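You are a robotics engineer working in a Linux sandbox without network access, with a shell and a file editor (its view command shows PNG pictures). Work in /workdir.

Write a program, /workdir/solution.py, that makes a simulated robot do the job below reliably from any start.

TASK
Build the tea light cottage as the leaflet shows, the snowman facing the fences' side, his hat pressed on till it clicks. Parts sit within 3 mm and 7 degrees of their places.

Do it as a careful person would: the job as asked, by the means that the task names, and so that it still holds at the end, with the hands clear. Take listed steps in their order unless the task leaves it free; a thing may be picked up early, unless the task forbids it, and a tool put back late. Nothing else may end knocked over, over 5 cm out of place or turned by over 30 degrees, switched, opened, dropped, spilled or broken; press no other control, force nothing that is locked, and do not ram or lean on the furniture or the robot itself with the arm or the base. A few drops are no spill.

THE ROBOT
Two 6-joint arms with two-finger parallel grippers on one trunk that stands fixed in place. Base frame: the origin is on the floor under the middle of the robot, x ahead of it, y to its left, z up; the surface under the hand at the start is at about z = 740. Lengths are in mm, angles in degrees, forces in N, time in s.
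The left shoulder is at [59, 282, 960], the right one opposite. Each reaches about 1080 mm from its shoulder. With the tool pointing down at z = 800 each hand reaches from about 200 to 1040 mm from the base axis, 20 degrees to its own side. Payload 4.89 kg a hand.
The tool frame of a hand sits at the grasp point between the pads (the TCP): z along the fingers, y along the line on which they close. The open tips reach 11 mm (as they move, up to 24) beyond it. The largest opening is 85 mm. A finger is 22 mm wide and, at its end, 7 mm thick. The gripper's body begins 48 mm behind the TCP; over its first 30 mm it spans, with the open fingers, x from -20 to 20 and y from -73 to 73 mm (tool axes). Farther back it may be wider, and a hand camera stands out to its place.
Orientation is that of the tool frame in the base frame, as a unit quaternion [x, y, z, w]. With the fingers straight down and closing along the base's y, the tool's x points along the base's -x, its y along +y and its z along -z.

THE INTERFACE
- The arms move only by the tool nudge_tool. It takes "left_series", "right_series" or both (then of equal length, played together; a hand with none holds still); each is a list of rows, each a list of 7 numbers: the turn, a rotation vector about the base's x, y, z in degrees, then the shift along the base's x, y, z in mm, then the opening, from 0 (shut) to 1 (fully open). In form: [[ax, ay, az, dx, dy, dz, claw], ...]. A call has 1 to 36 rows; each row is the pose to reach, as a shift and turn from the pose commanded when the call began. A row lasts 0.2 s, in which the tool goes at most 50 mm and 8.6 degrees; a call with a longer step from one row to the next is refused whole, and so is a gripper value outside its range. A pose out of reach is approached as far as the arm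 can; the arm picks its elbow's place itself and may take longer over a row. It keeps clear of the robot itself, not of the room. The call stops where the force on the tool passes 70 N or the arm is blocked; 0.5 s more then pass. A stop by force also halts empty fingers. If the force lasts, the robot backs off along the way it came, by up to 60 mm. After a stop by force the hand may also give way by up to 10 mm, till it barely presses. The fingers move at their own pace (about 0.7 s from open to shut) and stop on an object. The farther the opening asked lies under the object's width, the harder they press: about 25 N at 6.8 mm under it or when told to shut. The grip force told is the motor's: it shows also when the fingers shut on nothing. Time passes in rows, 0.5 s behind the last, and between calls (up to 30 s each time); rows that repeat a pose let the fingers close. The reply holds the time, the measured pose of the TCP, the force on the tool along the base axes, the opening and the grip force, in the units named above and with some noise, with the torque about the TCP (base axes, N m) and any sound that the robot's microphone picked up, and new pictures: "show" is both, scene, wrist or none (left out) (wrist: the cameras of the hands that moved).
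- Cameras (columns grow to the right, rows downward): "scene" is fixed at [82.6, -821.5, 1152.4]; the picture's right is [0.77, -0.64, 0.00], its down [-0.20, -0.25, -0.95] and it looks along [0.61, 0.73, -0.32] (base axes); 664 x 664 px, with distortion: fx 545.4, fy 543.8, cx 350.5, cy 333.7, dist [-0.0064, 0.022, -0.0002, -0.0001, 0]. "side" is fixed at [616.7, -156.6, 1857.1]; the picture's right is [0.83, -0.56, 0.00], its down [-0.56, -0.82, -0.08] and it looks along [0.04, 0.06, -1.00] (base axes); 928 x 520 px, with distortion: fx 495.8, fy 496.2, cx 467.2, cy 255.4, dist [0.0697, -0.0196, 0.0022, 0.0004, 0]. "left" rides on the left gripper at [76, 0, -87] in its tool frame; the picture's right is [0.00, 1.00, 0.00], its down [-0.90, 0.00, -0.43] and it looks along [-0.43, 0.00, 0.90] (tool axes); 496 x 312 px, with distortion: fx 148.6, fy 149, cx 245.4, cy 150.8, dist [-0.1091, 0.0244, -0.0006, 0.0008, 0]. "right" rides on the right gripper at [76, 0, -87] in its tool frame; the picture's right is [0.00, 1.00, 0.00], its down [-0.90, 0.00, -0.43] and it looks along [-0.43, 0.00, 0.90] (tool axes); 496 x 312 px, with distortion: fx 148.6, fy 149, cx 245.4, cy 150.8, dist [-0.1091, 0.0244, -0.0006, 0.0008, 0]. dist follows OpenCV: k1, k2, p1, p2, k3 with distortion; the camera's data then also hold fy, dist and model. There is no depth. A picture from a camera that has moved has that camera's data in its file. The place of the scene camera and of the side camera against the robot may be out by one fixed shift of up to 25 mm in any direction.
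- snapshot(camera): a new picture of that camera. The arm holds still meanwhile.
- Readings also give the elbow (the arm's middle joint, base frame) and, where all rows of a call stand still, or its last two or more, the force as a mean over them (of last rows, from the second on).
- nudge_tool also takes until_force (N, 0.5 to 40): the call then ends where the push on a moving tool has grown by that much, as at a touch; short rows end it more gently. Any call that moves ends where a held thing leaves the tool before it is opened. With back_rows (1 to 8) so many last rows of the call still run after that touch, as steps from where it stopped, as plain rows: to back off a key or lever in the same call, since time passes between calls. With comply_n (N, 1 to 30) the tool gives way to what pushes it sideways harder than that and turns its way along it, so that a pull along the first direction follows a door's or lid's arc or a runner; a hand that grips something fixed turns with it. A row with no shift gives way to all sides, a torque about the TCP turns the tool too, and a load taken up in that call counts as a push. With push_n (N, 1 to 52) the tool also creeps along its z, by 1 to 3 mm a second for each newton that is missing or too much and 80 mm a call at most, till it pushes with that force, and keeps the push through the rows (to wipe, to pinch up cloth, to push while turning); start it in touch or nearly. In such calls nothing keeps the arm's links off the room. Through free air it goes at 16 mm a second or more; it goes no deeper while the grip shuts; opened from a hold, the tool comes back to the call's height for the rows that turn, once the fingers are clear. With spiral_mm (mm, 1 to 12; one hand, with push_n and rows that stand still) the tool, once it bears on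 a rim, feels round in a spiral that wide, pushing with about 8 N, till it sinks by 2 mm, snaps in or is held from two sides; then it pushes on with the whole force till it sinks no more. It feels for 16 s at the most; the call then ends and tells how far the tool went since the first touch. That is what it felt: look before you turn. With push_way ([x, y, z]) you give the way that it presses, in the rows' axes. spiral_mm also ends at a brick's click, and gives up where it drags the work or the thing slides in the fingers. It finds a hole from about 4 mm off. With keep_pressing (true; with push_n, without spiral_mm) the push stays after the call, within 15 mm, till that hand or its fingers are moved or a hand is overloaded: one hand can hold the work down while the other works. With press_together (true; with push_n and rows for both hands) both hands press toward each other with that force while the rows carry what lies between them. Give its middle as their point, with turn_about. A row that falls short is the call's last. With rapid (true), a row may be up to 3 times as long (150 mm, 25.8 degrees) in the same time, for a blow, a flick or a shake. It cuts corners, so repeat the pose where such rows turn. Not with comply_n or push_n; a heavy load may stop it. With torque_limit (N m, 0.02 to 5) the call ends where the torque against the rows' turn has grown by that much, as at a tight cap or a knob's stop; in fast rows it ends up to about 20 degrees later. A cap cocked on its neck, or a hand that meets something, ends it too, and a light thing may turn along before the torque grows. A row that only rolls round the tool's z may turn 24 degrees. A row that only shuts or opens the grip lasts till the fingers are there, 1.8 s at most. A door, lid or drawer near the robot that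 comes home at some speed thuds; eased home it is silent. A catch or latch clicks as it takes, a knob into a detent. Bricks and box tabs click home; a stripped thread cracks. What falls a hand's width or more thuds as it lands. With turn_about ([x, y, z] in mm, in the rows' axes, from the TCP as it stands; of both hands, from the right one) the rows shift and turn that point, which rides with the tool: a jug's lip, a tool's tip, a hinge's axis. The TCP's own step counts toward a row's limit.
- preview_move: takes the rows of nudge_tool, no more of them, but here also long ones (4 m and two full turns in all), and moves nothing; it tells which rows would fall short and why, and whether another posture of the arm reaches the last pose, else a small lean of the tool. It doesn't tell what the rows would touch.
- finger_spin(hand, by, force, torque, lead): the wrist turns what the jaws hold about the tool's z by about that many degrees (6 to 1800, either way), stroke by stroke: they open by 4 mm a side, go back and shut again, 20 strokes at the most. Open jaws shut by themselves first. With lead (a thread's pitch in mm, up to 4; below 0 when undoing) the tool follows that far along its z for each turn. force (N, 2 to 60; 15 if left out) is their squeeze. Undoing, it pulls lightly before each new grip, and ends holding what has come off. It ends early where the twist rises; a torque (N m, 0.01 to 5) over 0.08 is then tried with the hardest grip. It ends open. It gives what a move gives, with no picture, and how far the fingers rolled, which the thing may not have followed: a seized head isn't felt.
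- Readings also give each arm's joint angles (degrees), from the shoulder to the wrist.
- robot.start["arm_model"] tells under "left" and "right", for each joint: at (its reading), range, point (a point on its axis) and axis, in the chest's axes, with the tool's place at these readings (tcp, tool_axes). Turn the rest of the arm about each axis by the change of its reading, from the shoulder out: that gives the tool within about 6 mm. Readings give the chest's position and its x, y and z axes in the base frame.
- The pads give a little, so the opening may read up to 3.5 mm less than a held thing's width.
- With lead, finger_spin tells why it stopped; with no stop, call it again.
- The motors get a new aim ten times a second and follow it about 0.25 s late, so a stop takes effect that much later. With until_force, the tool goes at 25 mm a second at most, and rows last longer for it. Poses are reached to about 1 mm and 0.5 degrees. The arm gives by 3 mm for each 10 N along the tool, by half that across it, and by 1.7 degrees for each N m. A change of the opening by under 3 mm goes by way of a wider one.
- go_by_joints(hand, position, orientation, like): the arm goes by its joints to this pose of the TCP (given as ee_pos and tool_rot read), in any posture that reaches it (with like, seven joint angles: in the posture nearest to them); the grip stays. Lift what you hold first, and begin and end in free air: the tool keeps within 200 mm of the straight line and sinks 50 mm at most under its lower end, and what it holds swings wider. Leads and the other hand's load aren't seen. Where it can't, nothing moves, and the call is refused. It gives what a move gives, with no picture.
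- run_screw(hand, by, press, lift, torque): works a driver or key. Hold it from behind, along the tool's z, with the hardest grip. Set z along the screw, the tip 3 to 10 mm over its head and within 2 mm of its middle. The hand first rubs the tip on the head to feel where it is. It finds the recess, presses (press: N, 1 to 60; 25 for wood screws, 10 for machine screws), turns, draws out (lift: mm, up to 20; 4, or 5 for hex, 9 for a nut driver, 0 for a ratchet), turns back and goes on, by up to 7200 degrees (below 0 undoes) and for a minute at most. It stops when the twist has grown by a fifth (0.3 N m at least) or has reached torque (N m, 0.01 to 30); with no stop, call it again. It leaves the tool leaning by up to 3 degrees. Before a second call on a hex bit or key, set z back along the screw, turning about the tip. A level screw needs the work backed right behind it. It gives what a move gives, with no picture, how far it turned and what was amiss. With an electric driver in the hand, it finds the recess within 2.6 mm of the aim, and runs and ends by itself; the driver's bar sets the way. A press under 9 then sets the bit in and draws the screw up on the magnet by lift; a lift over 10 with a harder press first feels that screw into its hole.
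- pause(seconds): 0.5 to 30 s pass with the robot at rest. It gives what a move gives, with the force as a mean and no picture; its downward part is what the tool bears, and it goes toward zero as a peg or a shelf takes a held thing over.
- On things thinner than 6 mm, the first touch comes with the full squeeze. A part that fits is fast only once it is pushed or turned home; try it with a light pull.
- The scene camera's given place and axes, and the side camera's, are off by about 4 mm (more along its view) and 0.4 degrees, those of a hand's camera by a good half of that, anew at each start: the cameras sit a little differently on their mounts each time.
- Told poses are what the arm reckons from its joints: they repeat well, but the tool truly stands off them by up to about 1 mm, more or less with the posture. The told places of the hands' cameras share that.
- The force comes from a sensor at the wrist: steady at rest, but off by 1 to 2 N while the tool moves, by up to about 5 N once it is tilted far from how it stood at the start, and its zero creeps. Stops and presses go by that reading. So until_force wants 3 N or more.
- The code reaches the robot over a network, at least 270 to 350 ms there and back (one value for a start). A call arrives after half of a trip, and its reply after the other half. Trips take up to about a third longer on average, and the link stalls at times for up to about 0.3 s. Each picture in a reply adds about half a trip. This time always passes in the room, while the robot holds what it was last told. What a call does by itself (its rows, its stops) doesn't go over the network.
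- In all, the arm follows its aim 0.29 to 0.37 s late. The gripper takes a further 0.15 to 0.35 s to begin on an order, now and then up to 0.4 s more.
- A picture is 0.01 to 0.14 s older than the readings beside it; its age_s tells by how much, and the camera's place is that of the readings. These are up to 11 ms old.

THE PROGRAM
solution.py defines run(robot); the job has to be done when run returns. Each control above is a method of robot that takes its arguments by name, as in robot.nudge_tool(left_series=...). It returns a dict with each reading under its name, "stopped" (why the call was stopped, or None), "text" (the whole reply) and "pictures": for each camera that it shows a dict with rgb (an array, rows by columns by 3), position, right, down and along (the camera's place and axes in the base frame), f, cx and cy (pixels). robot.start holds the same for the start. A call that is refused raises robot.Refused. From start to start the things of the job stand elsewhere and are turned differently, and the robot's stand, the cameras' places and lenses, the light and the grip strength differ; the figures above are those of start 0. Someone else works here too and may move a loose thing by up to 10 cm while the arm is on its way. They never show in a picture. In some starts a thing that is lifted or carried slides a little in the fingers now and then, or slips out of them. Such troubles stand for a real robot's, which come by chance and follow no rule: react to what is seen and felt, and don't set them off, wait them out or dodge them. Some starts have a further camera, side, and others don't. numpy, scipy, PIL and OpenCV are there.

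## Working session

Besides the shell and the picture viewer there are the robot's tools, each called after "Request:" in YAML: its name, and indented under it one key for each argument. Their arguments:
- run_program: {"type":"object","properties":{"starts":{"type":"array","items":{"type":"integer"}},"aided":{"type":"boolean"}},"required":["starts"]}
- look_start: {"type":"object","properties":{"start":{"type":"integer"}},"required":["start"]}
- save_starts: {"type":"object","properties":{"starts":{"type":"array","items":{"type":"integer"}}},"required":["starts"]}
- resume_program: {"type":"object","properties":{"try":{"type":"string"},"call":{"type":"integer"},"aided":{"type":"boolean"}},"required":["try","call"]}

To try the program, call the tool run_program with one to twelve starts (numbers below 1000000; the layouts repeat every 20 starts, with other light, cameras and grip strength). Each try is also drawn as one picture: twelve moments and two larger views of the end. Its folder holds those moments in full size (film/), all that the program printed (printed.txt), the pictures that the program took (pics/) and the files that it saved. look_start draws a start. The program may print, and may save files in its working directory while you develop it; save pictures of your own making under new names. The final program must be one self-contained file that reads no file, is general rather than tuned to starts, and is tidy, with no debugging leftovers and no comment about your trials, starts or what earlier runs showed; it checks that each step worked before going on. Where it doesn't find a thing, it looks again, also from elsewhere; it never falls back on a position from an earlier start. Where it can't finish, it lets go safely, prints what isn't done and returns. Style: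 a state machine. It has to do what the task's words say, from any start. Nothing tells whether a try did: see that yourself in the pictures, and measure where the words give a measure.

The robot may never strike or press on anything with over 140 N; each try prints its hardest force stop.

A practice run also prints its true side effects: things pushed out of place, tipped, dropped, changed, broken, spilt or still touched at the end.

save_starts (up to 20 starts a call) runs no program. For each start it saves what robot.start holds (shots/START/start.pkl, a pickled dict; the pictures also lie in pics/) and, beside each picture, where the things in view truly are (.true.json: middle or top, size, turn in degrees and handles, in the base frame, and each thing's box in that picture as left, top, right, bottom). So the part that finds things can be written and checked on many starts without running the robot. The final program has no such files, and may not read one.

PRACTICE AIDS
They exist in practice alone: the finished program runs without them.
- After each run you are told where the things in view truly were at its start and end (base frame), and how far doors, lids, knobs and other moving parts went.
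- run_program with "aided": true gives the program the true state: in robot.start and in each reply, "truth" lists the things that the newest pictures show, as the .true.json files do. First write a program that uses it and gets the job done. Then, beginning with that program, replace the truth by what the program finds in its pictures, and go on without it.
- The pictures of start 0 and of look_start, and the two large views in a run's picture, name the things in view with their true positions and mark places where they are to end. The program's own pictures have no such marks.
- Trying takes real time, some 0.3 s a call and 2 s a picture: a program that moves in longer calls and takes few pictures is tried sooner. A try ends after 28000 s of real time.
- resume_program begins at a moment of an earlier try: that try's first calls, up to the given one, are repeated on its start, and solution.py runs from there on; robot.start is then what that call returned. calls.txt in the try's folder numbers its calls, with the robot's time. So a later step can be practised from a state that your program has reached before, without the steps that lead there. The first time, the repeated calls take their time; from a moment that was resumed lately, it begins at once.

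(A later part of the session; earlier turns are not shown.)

```bash
cd /workdir; ls; wc -l src/*.py; cat mk.sh; cat src/h_build.py
```

```text
cache
dev
mk.sh
pics
runs
shots
show_truth.py
solution.py
src
start0
  223 src/a_geometry.py
  243 src/b_models.py
  261 src/c_vision.py
  251 src/d_search.py
  196 src/e_arm.py
  135 src/f_plan.py
  176 src/g_world.py
  445 src/h_build.py
 1930 total
#!/bin/bash
cd /workdir
if [ "$1" = final ]; then cat src/*.py > solution.py; else cat src/*.py dev/z_dev.py > solution.py; fi
python3 -c "import ast;ast.parse(open('/workdir/solution.py').read())" && wc -l solution.py


# ----------------------------------------------------------------------------- state machine

# Places over the table for the hand cameras: x, y and how far the tool leans forward.
SURVEY = {'right': ((400, -450, 0), (580, -450, 0), (700, -450, 18), (700, -200, 18), (580, -150, 0),
                    (400, -150, 0)),
          'left': ((400, 290, 0), (580, 290, 0), (700, 200, 18), (400, 80, 0))}
ATTEMPTS = 8  # for each step
IN_PADS = np.array([1, 0, 1, 0, 1, 0])  # the shifts and turns that closing pads leave as they are
HOLDING_TORQUE = 130  # N mm; with more, a part may turn between the pads
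RESTS_ON = {'hat': 'snowman', 'chimney': 'roof'}


class State(Enum):
    SURVEY = auto()
    CHOOSE = auto()
    SEARCH = auto()
    LOOK = auto()
    PICK = auto()
    CARRY = auto()
    ALIGN = auto()
    SEAT = auto()
    PRESS = auto()
    CHECK = auto()
    RECOVER = auto()
    SET_DOWN = auto()
    INSPECT = auto()
    FINISH = auto()


def lookout(x, y, tilt=0, yaw=0, height=290):
    """The tool's pose that puts its camera over a point of the table."""
    return (shift(x, y, TABLE_Z + height) @ turn(Z, yaw) @ turn(Y, -tilt) @ DOWN
            @ pose(np.negative(CAMERA_AT)))


def bearing(arm, point):
    return np.degrees(np.arctan2(*(point - arm.shoulder)[1::-1]))


def all_round(arm, point):
    """Poses of the tool at a point, from which its camera looks down from three sides."""
    return [tool_pose((*point, 0, 0, bearing(arm, point) + yaw)) for yaw in (-115, 0, 115)]


def beside(arm, tool):
    """The pose, shifted along the fingers' line, so that the camera sees the faces that they grip."""
    across = tool[:3, 1] * (1, 1, 0)
    return pose(70 * across * np.sign(across @ (arm.shoulder - tool[:3, 3])) + 10 * Z) @ tool


def misplacement(part, place):
    """How far a part is from a place, in mm and degrees, with its symmetry allowed for."""
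    error, symmetry = inv(place) @ part.pose, KINDS[part.name].symmetry
    twisted = (heading(error) * symmetry + 180) % 360 - 180
    return (norm(apply(error, part.shape.middle) - part.shape.middle),
            np.hypot(lean(error), twisted / symmetry * (symmetry < 24)))


class Builder:
    """Takes each part of the leaflet's steps from where it lies to its place."""

    def __init__(self, robot):
        self.arms = [Arm(robot, 'right'), Arm(robot, 'left')]
        self.arm, self.world = self.arms[0], World()
        self.built, self.astray = [], []
        self.move = self.goal = self.guesses = self.last_seen = None
        self.attempts, self.failed, self.surveyed = 0, [], False

    def run(self):
        state = State.SURVEY
        while state is not State.FINISH:
            try:
                state = getattr(self, state.name.lower())()
            except Trouble as trouble:
                print(f'Step {len(self.built) + 1}: {trouble}.')
                self.attempts += 1
                state = State.RECOVER if self.attempts < ATTEMPTS + 4 else State.FINISH
        self.finish()

    # Moving and looking

    @property
    def plinth(self):
        return self.world.named('plinth')[0]

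    def obstacles(self, arm):
        hands = [hand_at(other.tool, other.width) for other in self.arms if other is not arm]
        return [body for body in self.world.bodies if body is not arm.load] + self.world.walls + hands

    def use(self, arm):
        """Makes this the working arm, with the other one out of its way."""
        for other in self.arms:
            if other is not arm and norm(other.aim - other.parking) > 5:
                self.arm = other
                other.travel(other.parking, self.obstacles(other))
        self.arm = arm

    def views_from(self, arm, poses):
        """Views from those of the poses that the arm can get to, or from near them."""
        self.use(arm)
        views = []
        for wanted in poses:
            goal = arm.vantage(wanted, self.obstacles(arm))
            way = None if goal is None else arm.route(goal, self.obstacles(arm))
            if way is not None:
                views.append(arm.follow(way, OPEN, look=True))
        return views

    def views_round(self, point):
        """Views of the table round a point, by the arm on that side."""
        arm = min(self.arms, key=lambda arm: norm(arm.shoulder - point))
        return self.views_from(arm, all_round(arm, np.r_[point[:2], TABLE_Z + 155]))

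    def calibrate(self, arm, views):
        """Fits the mount of an arm's camera on the plinth, seen from several sides."""
        x, y, _ = self.plinth.pose[:3, 3]
        close = self.views_from(arm, [tool_pose((x, y, TABLE_Z + 145, 0, 0, yaw)) for yaw in (-115, 0, 115)])
        found = fit([self.plinth], views + close, self.world.bodies, (10, 10, 0, 0, 0, 5),
                    reaches=(6, 4, 2.5, 1.5, 1.5), mount_spread=(3, 3, 8, 0.5, 0.5, 0.5))
        return found > 0.45

    def plan(self, parts, arms):
        """The best move for any of the parts: to the step's place, or else to a stopover."""
        name, offset = STEPS[len(self.built)]
        outward = unit((offset[:3, 3] - STEPS[0][1][:3, 3]) * (1, 1, 0))
        place = Place(self.plinth, offset, KINDS[name].entry, True, 12 * outward)
        obstacles = self.world.bodies + self.world.walls
        moves = [plan_move(part, place, arms, obstacles, self.failed) for part in parts]
        if any(moves):
            return min(filter(None, moves), key=lambda move: move.cost)
        for part in parts:
            for stopover in self.world.stopovers(part):
                move = plan_move(part, stopover, arms, obstacles, self.failed)
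                rest = self.world.without(part) + self.world.walls
                if move and plan_move(part.at(move.place.pose), place, self.arms, rest):
                    return move
        return None

    def lose(self, part):
        """Notes that a part is no longer where it was known to be."""
        self.last_seen = part.middle
        self.world.forget(part)

    def measure(self, part, views):
        """Updates the part's pose and the move. False if the move has to be chosen anew."""
        expected = part.middle
        if not views:
            raise Trouble(f'there is no way to look at the {part.name}')
        if not self.world.locate(part, views):
            part.pose = pose(expected - part.middle) @ part.pose
            self.lose(part)
            raise Trouble(f'the {part.name} is not where it was')
        self.move = self.plan([part], [self.arm])
        return self.move is not None and norm(part.middle - expected) < 25

    def sight_load(self, view, jolted=False):
        """Fits the held part, which may have slid down between the pads, or turned if it was jolted."""
        arm, part = self.arm, self.arm.load
        across, pads = arm.tool[:3, 1], apply(arm.tool, (fingertip(arm.width) - 10) * Z)
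        sag = unit(across[2] * across - Z)
        frame = pose(pads, np.c_[np.cross(across, sag), across, sag])
        gripped, rest = (part.pose if jolted else arm.tool @ inv(arm.first_grip)), self.world.without(part)
        spread = (0.2, 0.15, 0.5 if jolted else 2, 0.1, 2 if jolted else 0.2, KINDS[part.name].doubt)
        trials = []
        for k in range(8):
            trial = part.at((about(pads, turn(across, 4 * k - 16)) if jolted else pose(3 * k * sag)) @ gripped)
            found = fit([trial], [view], rest, spread, frame, (2.5, 1.5, 1.2), shadowed=True)
            moved = norm((trial.pose - gripped)[:3, 3])
            trials.append((found - 0.03 * (moved > 2) - 0.007 * moved, trial.pose))
        part.pose = max(trials, key=lambda trial: trial[0])[1]
        arm.grip = inv(part.pose) @ arm.tool
        if jolted:
            arm.first_grip = arm.grip

    def sight_place(self, view):
        """Fits what the held part goes onto. Returns the place's pose."""
        arm, place, name = self.arm, self.move.place, self.move.part.name
        if place.carrier is not self.world.table and not self.world.track(place.carrier, [view]):
            higher = [arm.follow(arm.line(shift(z=70) @ arm.aim), look=True) for _ in range(2)]
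            if not self.world.track(place.carrier, higher):
                raise Trouble(f'the {place.carrier.name} is not to be seen')
            raise Trouble(f'the {place.carrier.name} had to be found anew')
        if place.final and name in RESTS_ON:
            base = self.world.named(RESTS_ON[name])[0]
            seen = base.at(base.pose)
            fit([seen], [view], self.world.without(base), (0.7, 0.7, 0.3, 0.5, 0.5, 1), reaches=(2.5, 1.5))
            return pose(apply(seen.pose @ inv(base.pose), place.pose[:3, 3]), place.pose[:3, :3])
        return place.pose

    def in_place(self, views):
        """Whether the views show the part that was let go in its place, turned the right way."""
        part, place, rest = self.move.part, self.move.place, self.world.without(self.move.part)
        part.pose = place.pose
        if place.carrier is not self.world.table:
            self.world.track(place.carrier, views)
        seen = part.at(place.pose)
        fit([seen], views, rest, (1, 1, 1.5, 1.5, 1.5, 3))
        seen.pose = likeliest_turn(seen, views, rest)
        distance, angle = misplacement(seen, place.pose)
        return distance < 2.5 and angle < 6 and merit(seen, views, rest).share > FOUND

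    def height(self):
        """How far the held part is over its place."""
        return self.arm.load.pose[2, 3] - self.goal[2, 3]

    def lower(self, height, force, step):
        """Lowers the held part to a height over its place. True if it met that force on the way."""
        poses = self.arm.line(shift(z=min(height - self.height(), 0)) @ self.arm.aim, step)
        return any(self.arm.send(poses[k:k + 36], until_force=force) for k in range(0, len(poses), 36))

    def enter(self):
        """Eases the part through its entry. A wide one is hardly pushed, lest it turn in the pads."""
        arm, entry, lever = self.arm, self.move.place.entry, max(KINDS[self.arm.load.name].foot)
        hanging = arm.force[2]
        for force in (3, 5, 8, 13):
            guided = self.height() < entry - 2 and force <= 8
            if force * lever > HOLDING_TORQUE and not guided:
                break
            if not self.lower(entry - 6, force, 0.35):
                return lever < 30 or arm.force[2] - hanging < 2
            if arm.clicked or self.height() < 2:
                return True
        return False

    def sink(self):
        """Lowers the entered part till it bears; if it sticks before its place, it is pushed."""
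        if not (self.lower(9, 6, 4.5) or self.lower(-14, 6, 1.5)):
            raise Trouble(f'nothing carries the {self.arm.load.name}')
        if self.height() > 2:
            self.lower(-14, 13, 1.5)

    def let_go(self):
        """Opens the fingers a little and draws the hand back."""
        arm = self.arm
        arm.load = None
        arm.follow([], arm.held_width + RELEASE)
        arm.follow(arm.line(arm.aim @ shift(z=-BACK_OFF), 12))

    # States

    def survey(self):
        """Looks over the table, calibrates both cameras and finds all the things."""
        world = self.world = World()
        seen, yaw = {}, 25 * ((self.attempts + 1) % 3 - 1)
        for arm in self.arms:
            seen[arm] = self.views_from(arm, [lookout(*point, yaw) for point in SURVEY[arm.side]])
            arm.camera.white = table_white(seen[arm])
        views = sum(seen.values(), [])
        world.bound(views)
        world.discover((*CARRIERS, 'leaflet', 'roof'), views)
        if not all(self.calibrate(arm, seen[arm]) for arm in reversed(self.arms)):
            raise Trouble('the plinth is not to be seen')
        for tray in sum(map(world.named, TRAYS), []):
            world.track(tray, best_views(tray, views, 4))
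        world.bodies = world.without(*world.named('leaflet'), *world.named('roof'))
        world.discover(('leaflet', 'roof', 'chimney', 'hat', 'tea light', 'snowman'), views)
        self.surveyed = True
        return State.CHOOSE

    def choose(self):
        """Chooses the part, the arm and the grip for the next step; loose parts go first."""
        if len(self.built) == len(STEPS):
            return State.INSPECT
        parts = [part for part in self.world.named(STEPS[len(self.built)][0]) if part not in self.built]
        if not parts:
            return State.SEARCH
        loose = [part for part in parts if part not in self.world.seats]
        self.move = self.plan(loose, self.arms) or self.plan([p for p in parts if p not in loose], self.arms)
        if not self.move:
            self.lose(parts[0])
            raise Trouble(f'there is no way to grip the {parts[0].name}')
        return State.LOOK

    def search(self):
        """Looks for the next part: where it was last seen, then all over the table."""
        name, world = STEPS[len(self.built)][0], self.world
        points = [np.array([x, y, TABLE_Z]) for y in (-100, -400, 200) for x in (480, 760)]
        if self.last_seen is not None:
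            points = [self.last_seen, *sorted(points, key=lambda point: norm(point - self.last_seen))]
        for point in points:
            views = self.views_round(point)
            for carrier in sum(map(world.named, CARRIERS), []):
                if views and norm((carrier.middle - point)[:2]) < 200:
                    world.track(carrier, views)
            if views and world.discover([name], views, upright=False):
                return State.CHOOSE
        raise Trouble(f'the {name} is not to be seen')

    def look(self):
        """Measures the part from close by and settles the grip."""
        part, arm, views = self.move.part, self.move.arm, []
        if KINDS[part.name].faced:
            views = self.views_from(arm, all_round(arm, part.middle + 65 * Z))
        if not views or self.measure(part, views):
            over = part.pose @ self.move.grip @ shift(z=-75)
            if self.measure(part, views + self.views_from(arm, [beside(arm, over), over])):
                return State.PICK
        raise Trouble(f'the {part.name} lies otherwise than it seemed')

    def pick(self):
        """Grips the part and lifts it clear."""
        move, arm, part = self.move, self.arm, self.move.part
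        tool, rest = part.pose @ move.grip, self.world.without(part)
        arm.follow([], move.width + APPROACH)
        arm.travel(tool @ shift(z=-BACK_OFF), self.obstacles(arm))
        if arm.send(arm.line(tool, 4) + [tool], until_force=6) and norm((arm.tool - tool)[:3, 3]) > 2:
            raise Trouble(f'the fingers met something over the {part.name}')
        arm.follow([], 0)
        if not -4 < arm.width - move.width < 2.5:
            arm.follow([], max(arm.width, move.width) + APPROACH)
            raise Trouble(f'the fingers did not close on the {part.name}')
        self.world.seats.pop(part, None)
        slack = inv(arm.tool) @ tool
        part.pose = arm.tool @ twist(np.r_[slack[:3, 3], rotation_vector(slack)] * IN_PADS) @ inv(move.grip)
        arm.hold(part)
        lift = next((rise for rise in (25, 45, 65) if gap(part.at(shift(z=rise) @ part.pose), rest) > 4), 90)
        arm.follow(arm.line(shift(z=lift) @ arm.aim, 7))
        return State.CARRY

    def carry(self):
        """Brings the part over its place."""
        arm, place = self.arm, self.move.place
        view = arm.travel(place.above(HOVER) @ arm.grip, self.obstacles(arm), look=True)
        expected = place.pose
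        self.sight_load(view)
        self.goal, self.guesses = self.sight_place(view), Guesses(KINDS[arm.load.name])
        if norm((self.goal - expected)[:3, 3]) > 8:
            raise Trouble(f'the {place.carrier.name} has been moved')
        return State.ALIGN

    def align(self):
        """Holds the part just over its entry and measures both once more."""
        arm, poise = self.arm, shift(z=self.move.place.entry + POISE)
        arm.send(arm.line(poise @ self.goal @ arm.grip, 5), look=True, until_force=12)
        self.sight_load(arm.view())
        goal = self.sight_place(arm.view())
        if norm((goal - self.goal)[:3, 3]) > 8:
            raise Trouble(f'the {self.move.place.carrier.name} has been moved')
        self.goal = between(self.goal, goal) if norm((goal - self.goal)[:2, 3]) < 1 else goal
        return State.SEAT

    def seat(self):
        """Lowers the part into its place; where it lands on a rim, it tries a little to the side."""
        arm, place, guesses = self.arm, self.move.place, self.guesses
        start = shift(z=place.entry + POISE - 1) @ self.goal @ spot(*guesses.best[:2], 0, guesses.best[2])
        arm.follow(arm.line(start @ arm.grip, 3))
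        home = np.clip(place.entry / 2, 3, 15)
        if self.enter() or self.height() < home:
            self.sink()
        if arm.load.name == 'hat' and place.final and (arm.clicked or self.height() < place.entry - 2):
            return State.PRESS
        if self.height() < home:
            return State.CHECK
        landed = inv(self.goal) @ arm.load.pose
        guesses.rule_out((*landed[:2, 3], heading(landed)))
        rise = shift(z=max(place.entry + POISE - self.height(), POISE))
        view = arm.follow(arm.line(rise @ arm.aim, 5), look=True)
        if landed[2, 3] < place.entry - 2:
            self.sight_load(view, jolted=True)
        if guesses.misses > 6:
            raise Trouble(f'the {arm.load.name} does not go into its place')
        return State.ALIGN

    def press(self):
        """Presses the hat on till it clicks."""
        for force in (15, 25, 38):
            if not self.arm.clicked:
                self.arm.send(self.arm.line(shift(z=-16) @ self.arm.aim, 1), until_force=force)
        if not self.arm.clicked and self.height() > 1.5:
            raise Trouble('the hat does not click')
        return State.CHECK

    def check(self):
        """Lets go of the part and sees whether it stands in its place; in doubt, from more sides."""
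        arm, part, place = self.arm, self.move.part, self.move.place
        self.let_go()
        views = self.views_from(arm, [beside(arm, arm.aim @ shift(z=-20))])
        if not (views and self.in_place(views)):
            views += self.views_from(arm, all_round(arm, part.middle + 90 * Z))
            if not (views and self.in_place(views)):
                raise Trouble(f'the {part.name} is not in its place')
        if place.carrier is not self.world.table:
            self.world.seat(part, place.carrier, place.offset)
        self.move, self.failed = None, []
        if place.final:
            self.built.append(part)
            self.attempts, self.last_seen = 0, None
        return State.CHOOSE

    def recover(self):
        """Gets the hand clear after some trouble, and says how to go on."""
        arm, dropped = self.arm, self.arm.slipped and self.arm.width < 1.5
        if dropped:
            self.lose(arm.load)
            arm.load = None
        elif self.move:
            self.failed.append(self.move)
        if not arm.clear([arm.aim], self.obstacles(arm), 14):
            way = Z * max(BACK_OFF, self.move.place.entry) if arm.load else -BACK_OFF * arm.aim[:3, 2]
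            arm.send(arm.line(pose(way) @ arm.aim, 8), until_force=20)
        if arm.load:
            given_up = arm.slipped or self.attempts >= ATTEMPTS or self.failed.count(self.move) > 2
            return State.SET_DOWN if given_up else State.CARRY
        self.move = None
        if self.attempts >= ATTEMPTS:
            return State.FINISH
        if not self.surveyed:
            return State.SURVEY
        return State.SEARCH if dropped else State.CHOOSE

    def set_down(self):
        """Sets the held part down as it hangs, on a free spot of the table."""
        arm, part = self.arm, self.arm.load
        way = self.world.clearing(part) - np.r_[part.middle[:2], part.corners[:, 2].min()]
        outward = bearing(arm, part.middle + way) - tool_state(arm.aim)[5]
        over = about(part.middle + way, turn(Z, outward)) @ pose(way + 40 * Z) @ arm.aim
        arm.travel(over, self.obstacles(arm))
        arm.send(arm.line(shift(z=-50) @ arm.aim, 2), until_force=4)
        self.lose(part)
        self.let_go()
        return State.SEARCH if self.attempts < ATTEMPTS else State.FINISH

    def inspect(self):
        """Looks round the cottage; a part that shows clearly, but not in its place, isn't done."""
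        point = self.plinth.middle + 270 * Z
        arm = min(self.arms, key=lambda arm: norm(arm.shoulder - point))
        views = self.views_from(arm, all_round(arm, point))
        if views and self.world.track(self.plinth, views):
            self.astray = [part.name for part in self.built if self.world.missing(part, views)]
        return State.FINISH

    def finish(self):
        """Clears the hands away and reports."""
        try:
            self.use(None)
        except Trouble as trouble:
            print(f'At the end, {trouble}.')
        missing = self.astray + [name for name, _ in STEPS[len(self.built):]]
        print(f'Not done: {", ".join(missing)}.' if missing else 'The cottage is built.')


def run(robot):
    Builder(robot).run()
```

```bash
cd /workdir; cat src/a_geometry.py src/b_models.py
```

```text
"""Builds the tea light cottage of the leaflet with two arms and their hand cameras.

Every thing is modelled as a union of convex pieces. The models are found and fitted in the
pictures, and they serve to plan grips and paths that touch nothing else. A state machine takes
each part through finding, picking, aligning, seating and checking. Units: mm, degrees, N.
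"""
import functools
import itertools
import re
from dataclasses import dataclass, field, replace
from enum import Enum, auto

import cv2
import numpy as np
from numpy.linalg import inv, norm
from scipy.spatial import ConvexHull
from scipy.spatial.transform import Rotation

# ------------------------------------------------------------------------------------- poses

X, Y, Z = np.eye(3)


def pose(position=(0, 0, 0), axes=np.eye(3)):
    matrix = np.eye(4)
    matrix[:3, :3] = axes
    matrix[:3, 3] = position
    return matrix


def shift(x=0.0, y=0.0, z=0.0):
    return pose((x, y, z))


def turn(axis, degrees=1.0):
    return pose(axes=Rotation.from_rotvec(np.multiply(axis, degrees), degrees=True).as_matrix())


def about(point, motion):
    return pose(point) @ motion @ pose(np.negative(point))


def apply(matrix, points):
    return np.asarray(points) @ matrix[:3, :3].T + matrix[:3, 3]


def rotation_vector(matrix):
    return Rotation.from_matrix(matrix[:3, :3]).as_rotvec(degrees=True)


def twist(values):
    """The pose for three shifts and a rotation vector."""
    return pose(values[:3]) @ turn(values[3:])


def between(first, second):
    error = inv(first) @ second
    return first @ twist(np.r_[error[:3, 3], rotation_vector(error)] / 2)


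def heading(matrix):
    return np.degrees(np.arctan2(matrix[1, 0], matrix[0, 0]))


def lean(matrix):
    return np.degrees(np.arccos(np.clip(matrix[2, 2], -1, 1)))


def unit(vectors):
    return vectors / (norm(vectors, axis=-1, keepdims=True) + 1e-12)


# ------------------------------------------------------------------------------------ solids

def box(x, y, z):
    """Corners of a box; each extent is a pair of limits or a half size."""
    limits = [(-span, span) if np.isscalar(span) else span for span in (x, y, z)]
    return np.array(list(itertools.product(*limits)), float)


def plate(outline, half_thickness):
    return np.array([(x, y, z) for x, z in outline for y in (-half_thickness, half_thickness)])


def lathe(profile, sides=20):
    angles = np.arange(sides) * 2 * np.pi / sides
    swell = 2 / (1 + np.cos(np.pi / sides))
    return np.array([(r * swell * np.cos(a), r * swell * np.sin(a), z)
                     for r, z in profile for a in angles])


def mirrored(outline):
    return [(sign * x, z) for x, z in outline for sign in (-1, 1)]


class Shape:
    """A union of convex pieces, each given as (corners, colour) or (corners, colour, top's)."""

    def __init__(self, pieces):
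        planes, colours, edges, edge_faces, triangles, triangle_faces = [], [], [], [], [], []
        self.source, self.pieces = pieces, []
        for corners, *names in pieces:
            hull = ConvexHull(corners)
            faces, face_of = np.unique(hull.equations.round(5) + 0.0, axis=0, return_inverse=True)
            face_of = face_of.ravel() + len(planes)
            for k, j in zip(*np.nonzero(face_of[:, None] < face_of[hull.neighbors])):
                edges.append(corners[np.delete(hull.simplices[k], j)])
                edge_faces.append((face_of[k], face_of[hull.neighbors[k, j]]))
            self.pieces.append(np.arange(len(faces)) + len(planes))
            planes.extend(faces)
            colours.extend(COLOUR_NAMES.index(names[-1 if face[2] > 0.7 else 0]) for face in faces)
            triangles.extend(corners[hull.simplices])
            triangle_faces.extend(face_of)
        self.normals, self.offsets = np.array(planes)[:, :3], np.array(planes)[:, 3]
        self.colours = np.array(colours)
        self.edges, self.edge_faces = np.array(edges), np.array(edge_faces)
        self.creased = self.normals[self.edge_faces].prod(1).sum(1) < 0.85
        self.triangles, self.triangle_faces = np.array(triangles), np.array(triangle_faces)
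        self.hubs = np.array([(piece[0].min(0) + piece[0].max(0)) / 2 for piece in pieces])
        self.spans = np.array([norm(piece[0] - hub, axis=1).max()
                               for piece, hub in zip(pieces, self.hubs)])
        corners = np.vstack([piece[0] for piece in pieces])
        self.corners = corners[ConvexHull(corners).vertices]
        self.middle, self.half = (corners.min(0) + corners.max(0)) / 2, np.ptp(corners, axis=0) / 2
        self.radius = norm(corners - self.middle, axis=1).max()

    def cast(self, eye, rays):
        """Per ray from the eye: the inverse range of the first hit (0: none) and its face."""
        nearness, face = np.zeros(len(rays)), np.zeros(len(rays), int)
        gaps = -(self.normals @ eye + self.offsets) + 1e-9
        scaled = self.normals / gaps[:, None]
        for faces, passing in zip(self.pieces, rays_passing(eye, rays, self.hubs, self.spans)):
            index = np.flatnonzero(passing)
            front, back = faces[gaps[faces] < 0], faces[gaps[faces] > 0]
            if len(index) and len(front):
                entries = scaled[front] @ rays[index].T
                entry = entries.min(0)
                hit = entry > np.maximum((scaled[back] @ rays[index].T).max(0), nearness[index])
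                nearness[index[hit]] = entry[hit]
                face[index[hit]] = front[entries[:, hit].argmin(0)]
        return nearness, face

    def distance(self, points):
        """A lower bound on each point's distance from the shape, negative inside it."""
        heights = self.normals @ points.T + self.offsets[:, None]
        return np.min([heights[faces].max(0) for faces in self.pieces], axis=0)

    def skin(self):
        """Points strewn over the outer surface, their faces and the area that each stands for."""
        random = np.random.default_rng(0)
        a, b, c = self.triangles.transpose(1, 0, 2)
        areas = norm(np.cross(b - a, c - a), axis=1) / 2
        odds = areas * RARITY[self.colours[self.triangle_faces]]
        pick = random.choice(len(areas), 4000, p=odds / odds.sum())
        points = (random.dirichlet((1, 1, 1), len(pick))[..., None] * self.triangles[pick]).sum(1)
        faces = self.triangle_faces[pick]
        outer = self.distance(points + 0.02 * self.normals[faces]) > 0
        return points[outer], faces[outer], (odds.sum() * areas / odds)[pick][outer] / len(pick)

    def frame(self):
        """Points along all the edges, for tests of clearance."""
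        points = np.vstack([np.linspace(a, b, min(int(norm(b - a) / 5), 40) + 2) for a, b in self.edges])
        points = points[self.distance(points) > -0.3]
        return points[np.unique((points / 2.5).round(), axis=0, return_index=True)[1]]


def rays_passing(eye, rays, hubs, spans):
    """For each ball, which of the unit rays pass through it."""
    ways = hubs - eye
    tangents = (ways ** 2).sum(1) - spans ** 2
    return ways @ rays.T > np.where(tangents > 0, np.sqrt(np.abs(tangents)), -1e9)[:, None]


@dataclass(eq=False)
class Body:
    name: str
    shape: Shape
    pose: np.ndarray

    @property
    def middle(self):
        return apply(self.pose, self.shape.middle)

    @property
    def corners(self):
        return apply(self.pose, self.shape.corners)

    def at(self, new_pose):
        return Body(self.name, self.shape, new_pose)


def gap(body, obstacles, enough=15.0):
    """A lower bound on the body's distance from the obstacles, up to what is enough."""
    middle = body.middle
    for other in obstacles:
        if enough > -3 and norm(other.middle - middle) < body.shape.radius + other.shape.radius + enough:
            for first, second in ((body, other), (other, body)):
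                points = apply(inv(second.pose) @ first.pose, first.shape.frame)
                near = (np.abs(points - second.shape.middle) < second.shape.half + enough).all(1)
                if near.any():
                    enough = min(enough, second.shape.distance(points[near]).min())
    return enough


def trace(bodies, eye, rays):
    """Per ray: inverse range, index of the body hit (-1: none), colour class and shaded colour."""
    nearness, owner = np.zeros(len(rays)), np.full(len(rays), -1)
    colour, upness = np.zeros(len(rays), int), np.ones(len(rays))
    passes = rays_passing(eye, rays, np.array([body.middle for body in bodies]),
                          np.array([body.shape.radius for body in bodies]))
    for k, (body, passing) in enumerate(zip(bodies, passes)):
        index = np.flatnonzero(passing)
        if len(index):
            near, face = body.shape.cast(apply(inv(body.pose), eye), rays[index] @ body.pose[:3, :3])
            hit = near > nearness[index]
            index, face = index[hit], face[hit]
            nearness[index], owner[index], colour[index] = near[hit], k, body.shape.colours[face]
            upness[index] = body.shape.normals[face] @ body.pose[2, :3]
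    shade = np.maximum(1 - RELIEF[colour] * (1 - upness), 0.45)
    return nearness, owner, colour, ALBEDO[colour] * shade[:, None]


# ------------------------------------------------------------------------------------ models

# Colours as a camera shows a level face, with the table's own colour as the unit.
COLOURS = {
    'table': (1.0, 1.0, 1.0), 'snow': (1.07, 1.09, 1.13), 'white': (1.13, 1.11, 1.08),
    'cream': (1.17, 1.13, 1.05), 'wood': (0.7, 0.57, 0.42), 'peg': (1.05, 0.9, 0.71),
    'brown': (0.52, 0.39, 0.28), 'hole': (0.24, 0.2, 0.15), 'red': (0.78, 0.23, 0.23),
    'green': (0.35, 0.5, 0.36), 'black': (0.26, 0.26, 0.26), 'brass': (0.92, 0.77, 0.42),
    'flame': (1.32, 1.05, 0.6), 'carrot': (0.85, 0.5, 0.31), 'plaid': (0.78, 0.73, 0.72),
    'paper': (1.2, 1.17, 1.12), 'grey': (0.85, 0.85, 0.85), 'pink': (0.96, 0.72, 0.7),
    'hand': (0.24, 0.24, 0.24), 'snowball': (0.99, 0.97, 0.94), 'scarf': (0.54, 0.17, 0.17)}
COLOUR_NAMES = list(COLOURS)
ALBEDO = np.array(list(COLOURS.values()))
RELIEF = np.array([0.17 if name == 'snowball' else 0.37 for name in COLOURS])  # how much darker a side is
RARITY = np.array([{'hole': 12, 'brass': 4, 'flame': 4, 'carrot': 8, 'scarf': 4, 'peg': 2, 'paper': 1e-6}.get(name, 1)
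                   for name in COLOURS])
PLAIN = ~np.isin(COLOUR_NAMES, ('plaid', 'paper', 'grey', 'pink', 'hand'))

TABLE_Z = 740.0
PLINTH, TRAY = 20.0, 16.0  # their thickness
SOCKET = 10.0  # how deep a peg or tab sits in them
SOCKETS = {'post': (5.5, 5.5), 'snowman': (5.5, 5.5), 'fir': (8.5, 4.5), 'fence': (15.5, 3.5),
           'side wall': (34.5, 3.5), 'door gable': (39.5, 3.5), 'window gable': (39.5, 3.5)}


def spot(x, y, z=-SOCKET, degrees=0):
    return shift(x, y, z) @ turn(Z, degrees)


# The leaflet's steps in their order: each part and its place on the plinth, whose front is -y.
STEPS = [('tea light', spot(0, 22, 0)),
         ('post', spot(-45, -18)), ('post', spot(45, -18, degrees=90)),
         ('post', spot(45, 62, degrees=180)), ('post', spot(-45, 62, degrees=270)),
         ('window gable', spot(0, 62, 0)), ('door gable', spot(0, -18, 0)),
         ('side wall', spot(-45, 22, 0, 90)), ('side wall', spot(45, 22, 0, 90)),
         ('snowman', spot(95, -18)), ('hat', spot(95, -18, 44)),
         ('roof', spot(0, 22, 122)), ('chimney', spot(0, 22, 138.5)),
         ('fir', spot(-100, 45)), ('fir', spot(100, 45)),
         ('fence', spot(-88, -70)), ('fence', spot(88, -70))]
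SLOTS = {
    'small tray': [('post', spot(x, -80)) for x in (-93, -31, 31, 93)] + [
        ('side wall', spot(-60, 10)), ('side wall', spot(60, 10)),
        ('window gable', spot(-60, 85)), ('door gable', spot(60, 85))],
    'large tray': [('snowman', spot(-115, 100))] + [
        (name, spot(x, 85, degrees=90))
        for name, x in (('fence', -60), ('fence', -5), ('fir', 55), ('fir', 115))]}


def plinth_pieces():
    arc = [(125.7 + 9 * np.cos(a), 76.7 + 9 * np.sin(a)) for a in np.linspace(0, np.pi / 2, 5)]
    slab = [(sx * x, sy * y, z) for x, y in arc for sx, sy, z in box(1, 1, (-PLINTH, 0))]
    holes = [apply(place, box(*SOCKETS[name], (SOCKET - 1, SOCKET + 0.05)))
             for name, place in STEPS if place[2, 3] < 0]
    ring = apply(STEPS[0][1], lathe([(20, 0), (23, 0), (20, 5), (23, 5)], 16)).reshape(4, 16, 3)
    return ([(np.array(slab), 'wood', 'snow')] + [(hole, 'hole') for hole in holes]
            + [(ring[:, [k - 1, k]].reshape(-1, 3), 'brass') for k in range(16)])


def tray_pieces(half_length, half_width, slots):
    return [(box(half_length, half_width, (-TRAY, 0)), 'wood')] + [
        (apply(slot, box(*SOCKETS[name], (SOCKET - 1, SOCKET + 0.05))), 'hole') for name, slot in slots]


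def leaflet_pieces():
    """The leaflet leans back along +x on its stand; its boldest pictures help to find it."""
    pictures = [((-174, -66), (18, 87), 'grey'), ((-148, -90), (36, 86), 'plaid'),
                ((30, 55), (40, 67), 'red'), ((13, 39), (51, 84), 'plaid'),
                ((58, 68), (58, 76), 'green'), ((1, 13), (43, 62), 'green'),
                ((65, 84), (38, 49), 'brown'), ((16, 35), (26, 37), 'brown'),
                ((168, 200), (128, 168), 'pink'), ((88, 120), (113, 168), 'pink'),
                ((-94, -70), (218, 249), 'red'), ((-176, -149), (214, 245), 'pink'),
                ((-87, -72), (136, 149), 'red'), ((74, 88), (138, 152), 'black'),
                ((44, 59), (172, 187), 'black'), ((-78, 196), (282, 301), 'grey')]
    return [(plate([(3.5, 6), (153.5, 266), (220, 0), (8, 0)], 210), 'paper')] + [
        (apply(turn(Y, 30), box((-0.3 - 0.01 * k, 1), y, z)), colour)
        for k, (y, z, colour) in enumerate(pictures)]


def post_pieces():
    body = (10, 86)
    return [(box(5, 5, (0, 10)), 'peg'), (box((-10, 5.3), (-10, 5.3), body), 'white'),
            (box((5, 10), (-10, -3.4), body), 'white'), (box((-10, -3.4), (5, 10), body), 'white'),
            (box((3.4, 10), (3.4, 10), body), 'white')]


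def panel(half_width, height, opening, sill, lintel):
    """A board with an opening in its middle."""
    return [box((-half_width, -opening), 3, (0, height)), box((opening, half_width), 3, (0, height)),
            box(opening, 3, (0, sill)), box(opening, 3, (lintel, height))]


def mullions(opening, sill, lintel):
    return [box(1.2, 3, (sill, lintel)), box(opening, 3, 1.2) + (0, 0, (sill + lintel) / 2)]


def wall_pieces():
    return [(piece, 'red') for piece in panel(34, 78, 14, 23, 57) + mullions(14, 23, 57)]


def gable_pieces(door):
    peak = plate(mirrored([(39, 89)]) + [(0, 122)], 3)
    pieces = panel(39, 89, 13, 10, 55) if door else panel(39, 89, 15, 39, 73) + mullions(15, 39, 73)
    return [(piece, 'red') for piece in pieces + [peak]]


def fence_pieces():
    picket = plate(mirrored([(5, 11), (5, 39)]) + [(0, 45)], 3)
    pieces = [box(15, 3, (0, 11)), box(33, 3, (11, 18)), box(33, 3, (28, 34))]
    return [(piece, 'brown') for piece in pieces + [picket + (14 * k, 0, 0) for k in range(-2, 3)]]


def fir_pieces():
    tiers = [[(8, 0), (8, 10)], [(11, 10), (11, 19.5)], [(26, 19.5), (15.2, 46.5)],
             [(20.8, 46.5), (9.7, 71)], [(13.7, 71), (0.1, 101)]]
    return [(plate(mirrored(tier), 4), 'green') for tier in tiers]


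def snowman_pieces():
    """The snowman faces along -y."""
    coal = lathe([(0.8, -1.3), (1.5, 0), (0.8, 1.3)], 6)
    nose = apply(turn(X, 90), lathe([(2.3, 10.5), (0.4, 17.5)], 8)) + (0, 0, 46)
    spots = [(-4, -10.9, 49.5), (4, -10.9, 49.5), (0, -16, 26), (0, -16, 19)]
    return [(box(5, 5, (0, 10)), 'peg'), (lathe([(3, 53), (3, 60), (2, 61)], 10), 'peg'),
            (lathe([(11, 10), (16, 15), (16, 31), (9.5, 38.5)]), 'snowball'),
            (lathe([(9.5, 38.5), (11.5, 41.5), (11.5, 50.5), (7.8, 54)]), 'snowball'),
            (lathe([(12, 37.2), (12, 40.1)]), 'scarf'), (nose, 'carrot'),
            *((coal + place, 'black') for place in spots)]


def roof_pieces():
    """The ridge runs along y; the origin lies where the two undersides meet."""
    slabs = [plate([(0, 0), (side * 68.5, -57.5), (side * 71.7, -53.7), (side * 3.2, 3.8)], 62)
             for side in (-1, 1)]
    return [(slab, 'white', 'plaid') for slab in slabs] + [
        (box(7, 62, (1, 16.5)), 'white'), (box(4, 4, (16, 29)), 'peg'),
        (plate([(0, 0), (-19, -16), (19, -16)], 35), 'wood')]


def chimney_pieces():
    return [(box(10, 10, (0, 24)), 'red'), (box(12, 12, (24, 29)), 'white'),
            (box(4.4, 4.4, (-0.05, 29.05)), 'hole')]


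def light_pieces():
    return [(lathe([(19, 0), (19, 15.5)], 24), 'cream'),
            (lathe([(2.6, 15), (4.3, 23), (3.1, 27), (0.5, 34)], 8), 'flame')]


def hat_pieces():
    return [(lathe([(14, 0), (14, 2.3)]), 'black'), (lathe([(9, 2), (9, 19)]), 'black')]


OPEN = 85  # the gripper's largest opening


def fingertip(opening):
    """How far the fingertips reach beyond the TCP."""
    return np.sqrt(57.15 ** 2 - (opening / 2 - 4.9) ** 2) - 32.5


@functools.lru_cache(maxsize=None)
def hand_shape(opening):
    """The gripper with its camera and the wrist's end, in the tool frame."""
    inner, tip = opening / 2, fingertip(opening)
    closure = np.radians(46) * (1 - opening / OPEN)
    knuckle = (inner + 25.5, tip - 50.5)
    crank = (30.6 + 31.7 * np.cos(closure - 0.12), -83.5 + 31.7 * np.sin(closure - 0.12))

    def link(half_width, radius, *joints):
        rim = lathe([(radius, -half_width), (radius, half_width)], 8)[:, [2, 0, 1]]
        return np.vstack([rim + (0, *joint) for joint in joints])

    finger = [box(11, (inner, inner + 6.6), (tip - 37.5, tip)),
              np.vstack([box(7.5, (inner + 6, inner + 13), (tip - 42, tip - 12)),
                         box(7.5, (inner + 6, inner + 8.5), (tip - 12, tip - 4))]),
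              link(13.5, 6.5, (inner + 7.5, tip - 44), knuckle), link(15, 7, knuckle, crank),
              link(19.5, 6.5, (inner + 7.5, tip - 44), (13.2, -77.5)), link(12, 8, crank, (30.6, -83.5))]
    body = [np.vstack([box(14, 21, (-66, -65)), box(31, 43, (-100, -82)), box(37.5, 38, (-140, -110))]),
            lathe([(40, -200), (40, -130)], 10), box((-54, -28), 18, (-135, -77))]
    camera = [box((66, 102), 22, (-122, -79)), box((30, 80), 10, (-150, -110))]
    pieces = finger + [piece * (1, -1, 1) for piece in finger] + body + camera
    return Shape([(piece, 'hand') for piece in pieces])


@dataclass
class Pinch:
    """Where pads can hold a part: the point between them, their directions about z, the width."""
    point: tuple
    headings: tuple
    width: float
    depths: tuple  # how far the fingertips may reach beyond the point, the best first
    cost: float = 0.0


@dataclass(eq=False)
class Kind:
    """A sort of thing: its shape, how it can stand and how it can be held."""
    name: str
    shape: Shape
    symmetry: int = 1  # how many turns about z leave it the same
    lookalikes: int = 1  # how many turns about z leave it nearly the same
    swivel: float = 180  # how far it may be turned from facing the robot
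    slotted: bool = False  # comes in a tray's slot
    entry: float = 0.0  # how far above its place it meets what guides it there
    pinches: tuple = ()
    foot: tuple = (5, 5)  # half the length and width of what has to go in
    play: float = 0.8  # how far that may be off to each side
    doubt: float = 0.4  # by how many degrees its measured heading is typically off
    faced: bool = False  # its heading shows only from the front, which is -y


FLAT, EDGE, SQUARE, ROUND = (0,), (90,), (0, 90), tuple(range(0, 180, 15))
GABLE_PINCHES = (Pinch((0, 0, 104), FLAT, 6, (14, 8)), Pinch((0, 0, 72), EDGE, 78, (3, -3, -6), 3))
KINDS = {kind.name: kind for kind in (
    Kind('plinth', Shape(plinth_pieces()), lookalikes=2),
    Kind('large tray', Shape(tray_pieces(140, 135, SLOTS['large tray'])), lookalikes=4),
    Kind('small tray', Shape(tray_pieces(125, 125, SLOTS['small tray'])), lookalikes=4),
    Kind('leaflet', Shape(leaflet_pieces()), swivel=30),
    Kind('tea light', Shape(light_pieces()), 24, entry=5, play=1.0, foot=(0, 0),
         pinches=(Pinch((0, 0, 11), ROUND, 38, (3, 0, -3)),)),
    Kind('post', Shape(post_pieces()), lookalikes=4, slotted=True, entry=SOCKET,
         pinches=(Pinch((0, 0, 72), SQUARE, 20, (12, 6, 0)), Pinch((0, 0, 45), SQUARE, 20, (6, 0), 2))),
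    Kind('window gable', Shape(gable_pieces(door=False)), 2, slotted=True, entry=76, foot=(39, 3),
         pinches=GABLE_PINCHES),
    Kind('door gable', Shape(gable_pieces(door=True)), 2, slotted=True, entry=76, foot=(39, 3),
         pinches=GABLE_PINCHES),
    Kind('side wall', Shape(wall_pieces()), 2, slotted=True, entry=76, foot=(34, 3),
         pinches=(Pinch((0, 0, 68), FLAT, 6, (10, 5)), Pinch((0, 0, 58), EDGE, 68, (3, -3, -6), 3))),
    Kind('snowman', Shape(snowman_pieces()), lookalikes=18, entry=SOCKET, doubt=3, faced=True,
         pinches=(Pinch((0, 0, 24), ROUND[3:-2], 32, (7, 3)), Pinch((0, 0, 47), ROUND[4:-3], 23, (5, 2), 1))),
    Kind('hat', Shape(hat_pieces()), 24, entry=7, foot=(0, 0),
         pinches=(Pinch((0, 0, 12), ROUND, 18, (7, 3, -1)),)),
    Kind('roof', Shape(roof_pieces()), 2, entry=16, foot=(19, 35), play=1.4,
         pinches=tuple(Pinch((0, y, 9), EDGE, 14, (6, 3, 0), abs(y) / 20) for y in (0, -25, 25))),
    Kind('chimney', Shape(chimney_pieces()), 4, entry=12.5, foot=(4, 4),
         pinches=(Pinch((0, 0, 22), SQUARE, 24, (10, 5, 0)),)),
    Kind('fir', Shape(fir_pieces()), 2, slotted=True, entry=SOCKET, foot=(8, 4),
         pinches=(Pinch((0, 0, 72), FLAT, 8, (12, 5)), Pinch((0, 0, 46.5), EDGE, 41.6, (3, -2, -5), 3))),
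    Kind('fence', Shape(fence_pieces()), 2, slotted=True, entry=SOCKET, foot=(15, 3),
         pinches=(*(Pinch((x, 0, 33), FLAT, 6, (12, 6), abs(x) / 28) for x in (0, -14, 14)),
                  Pinch((0, 0, 30), EDGE, 66, (3, -3, -6), 3))))}
TABLE = Shape([(box(1500, 1500, (-30, 0)), 'table')])
```

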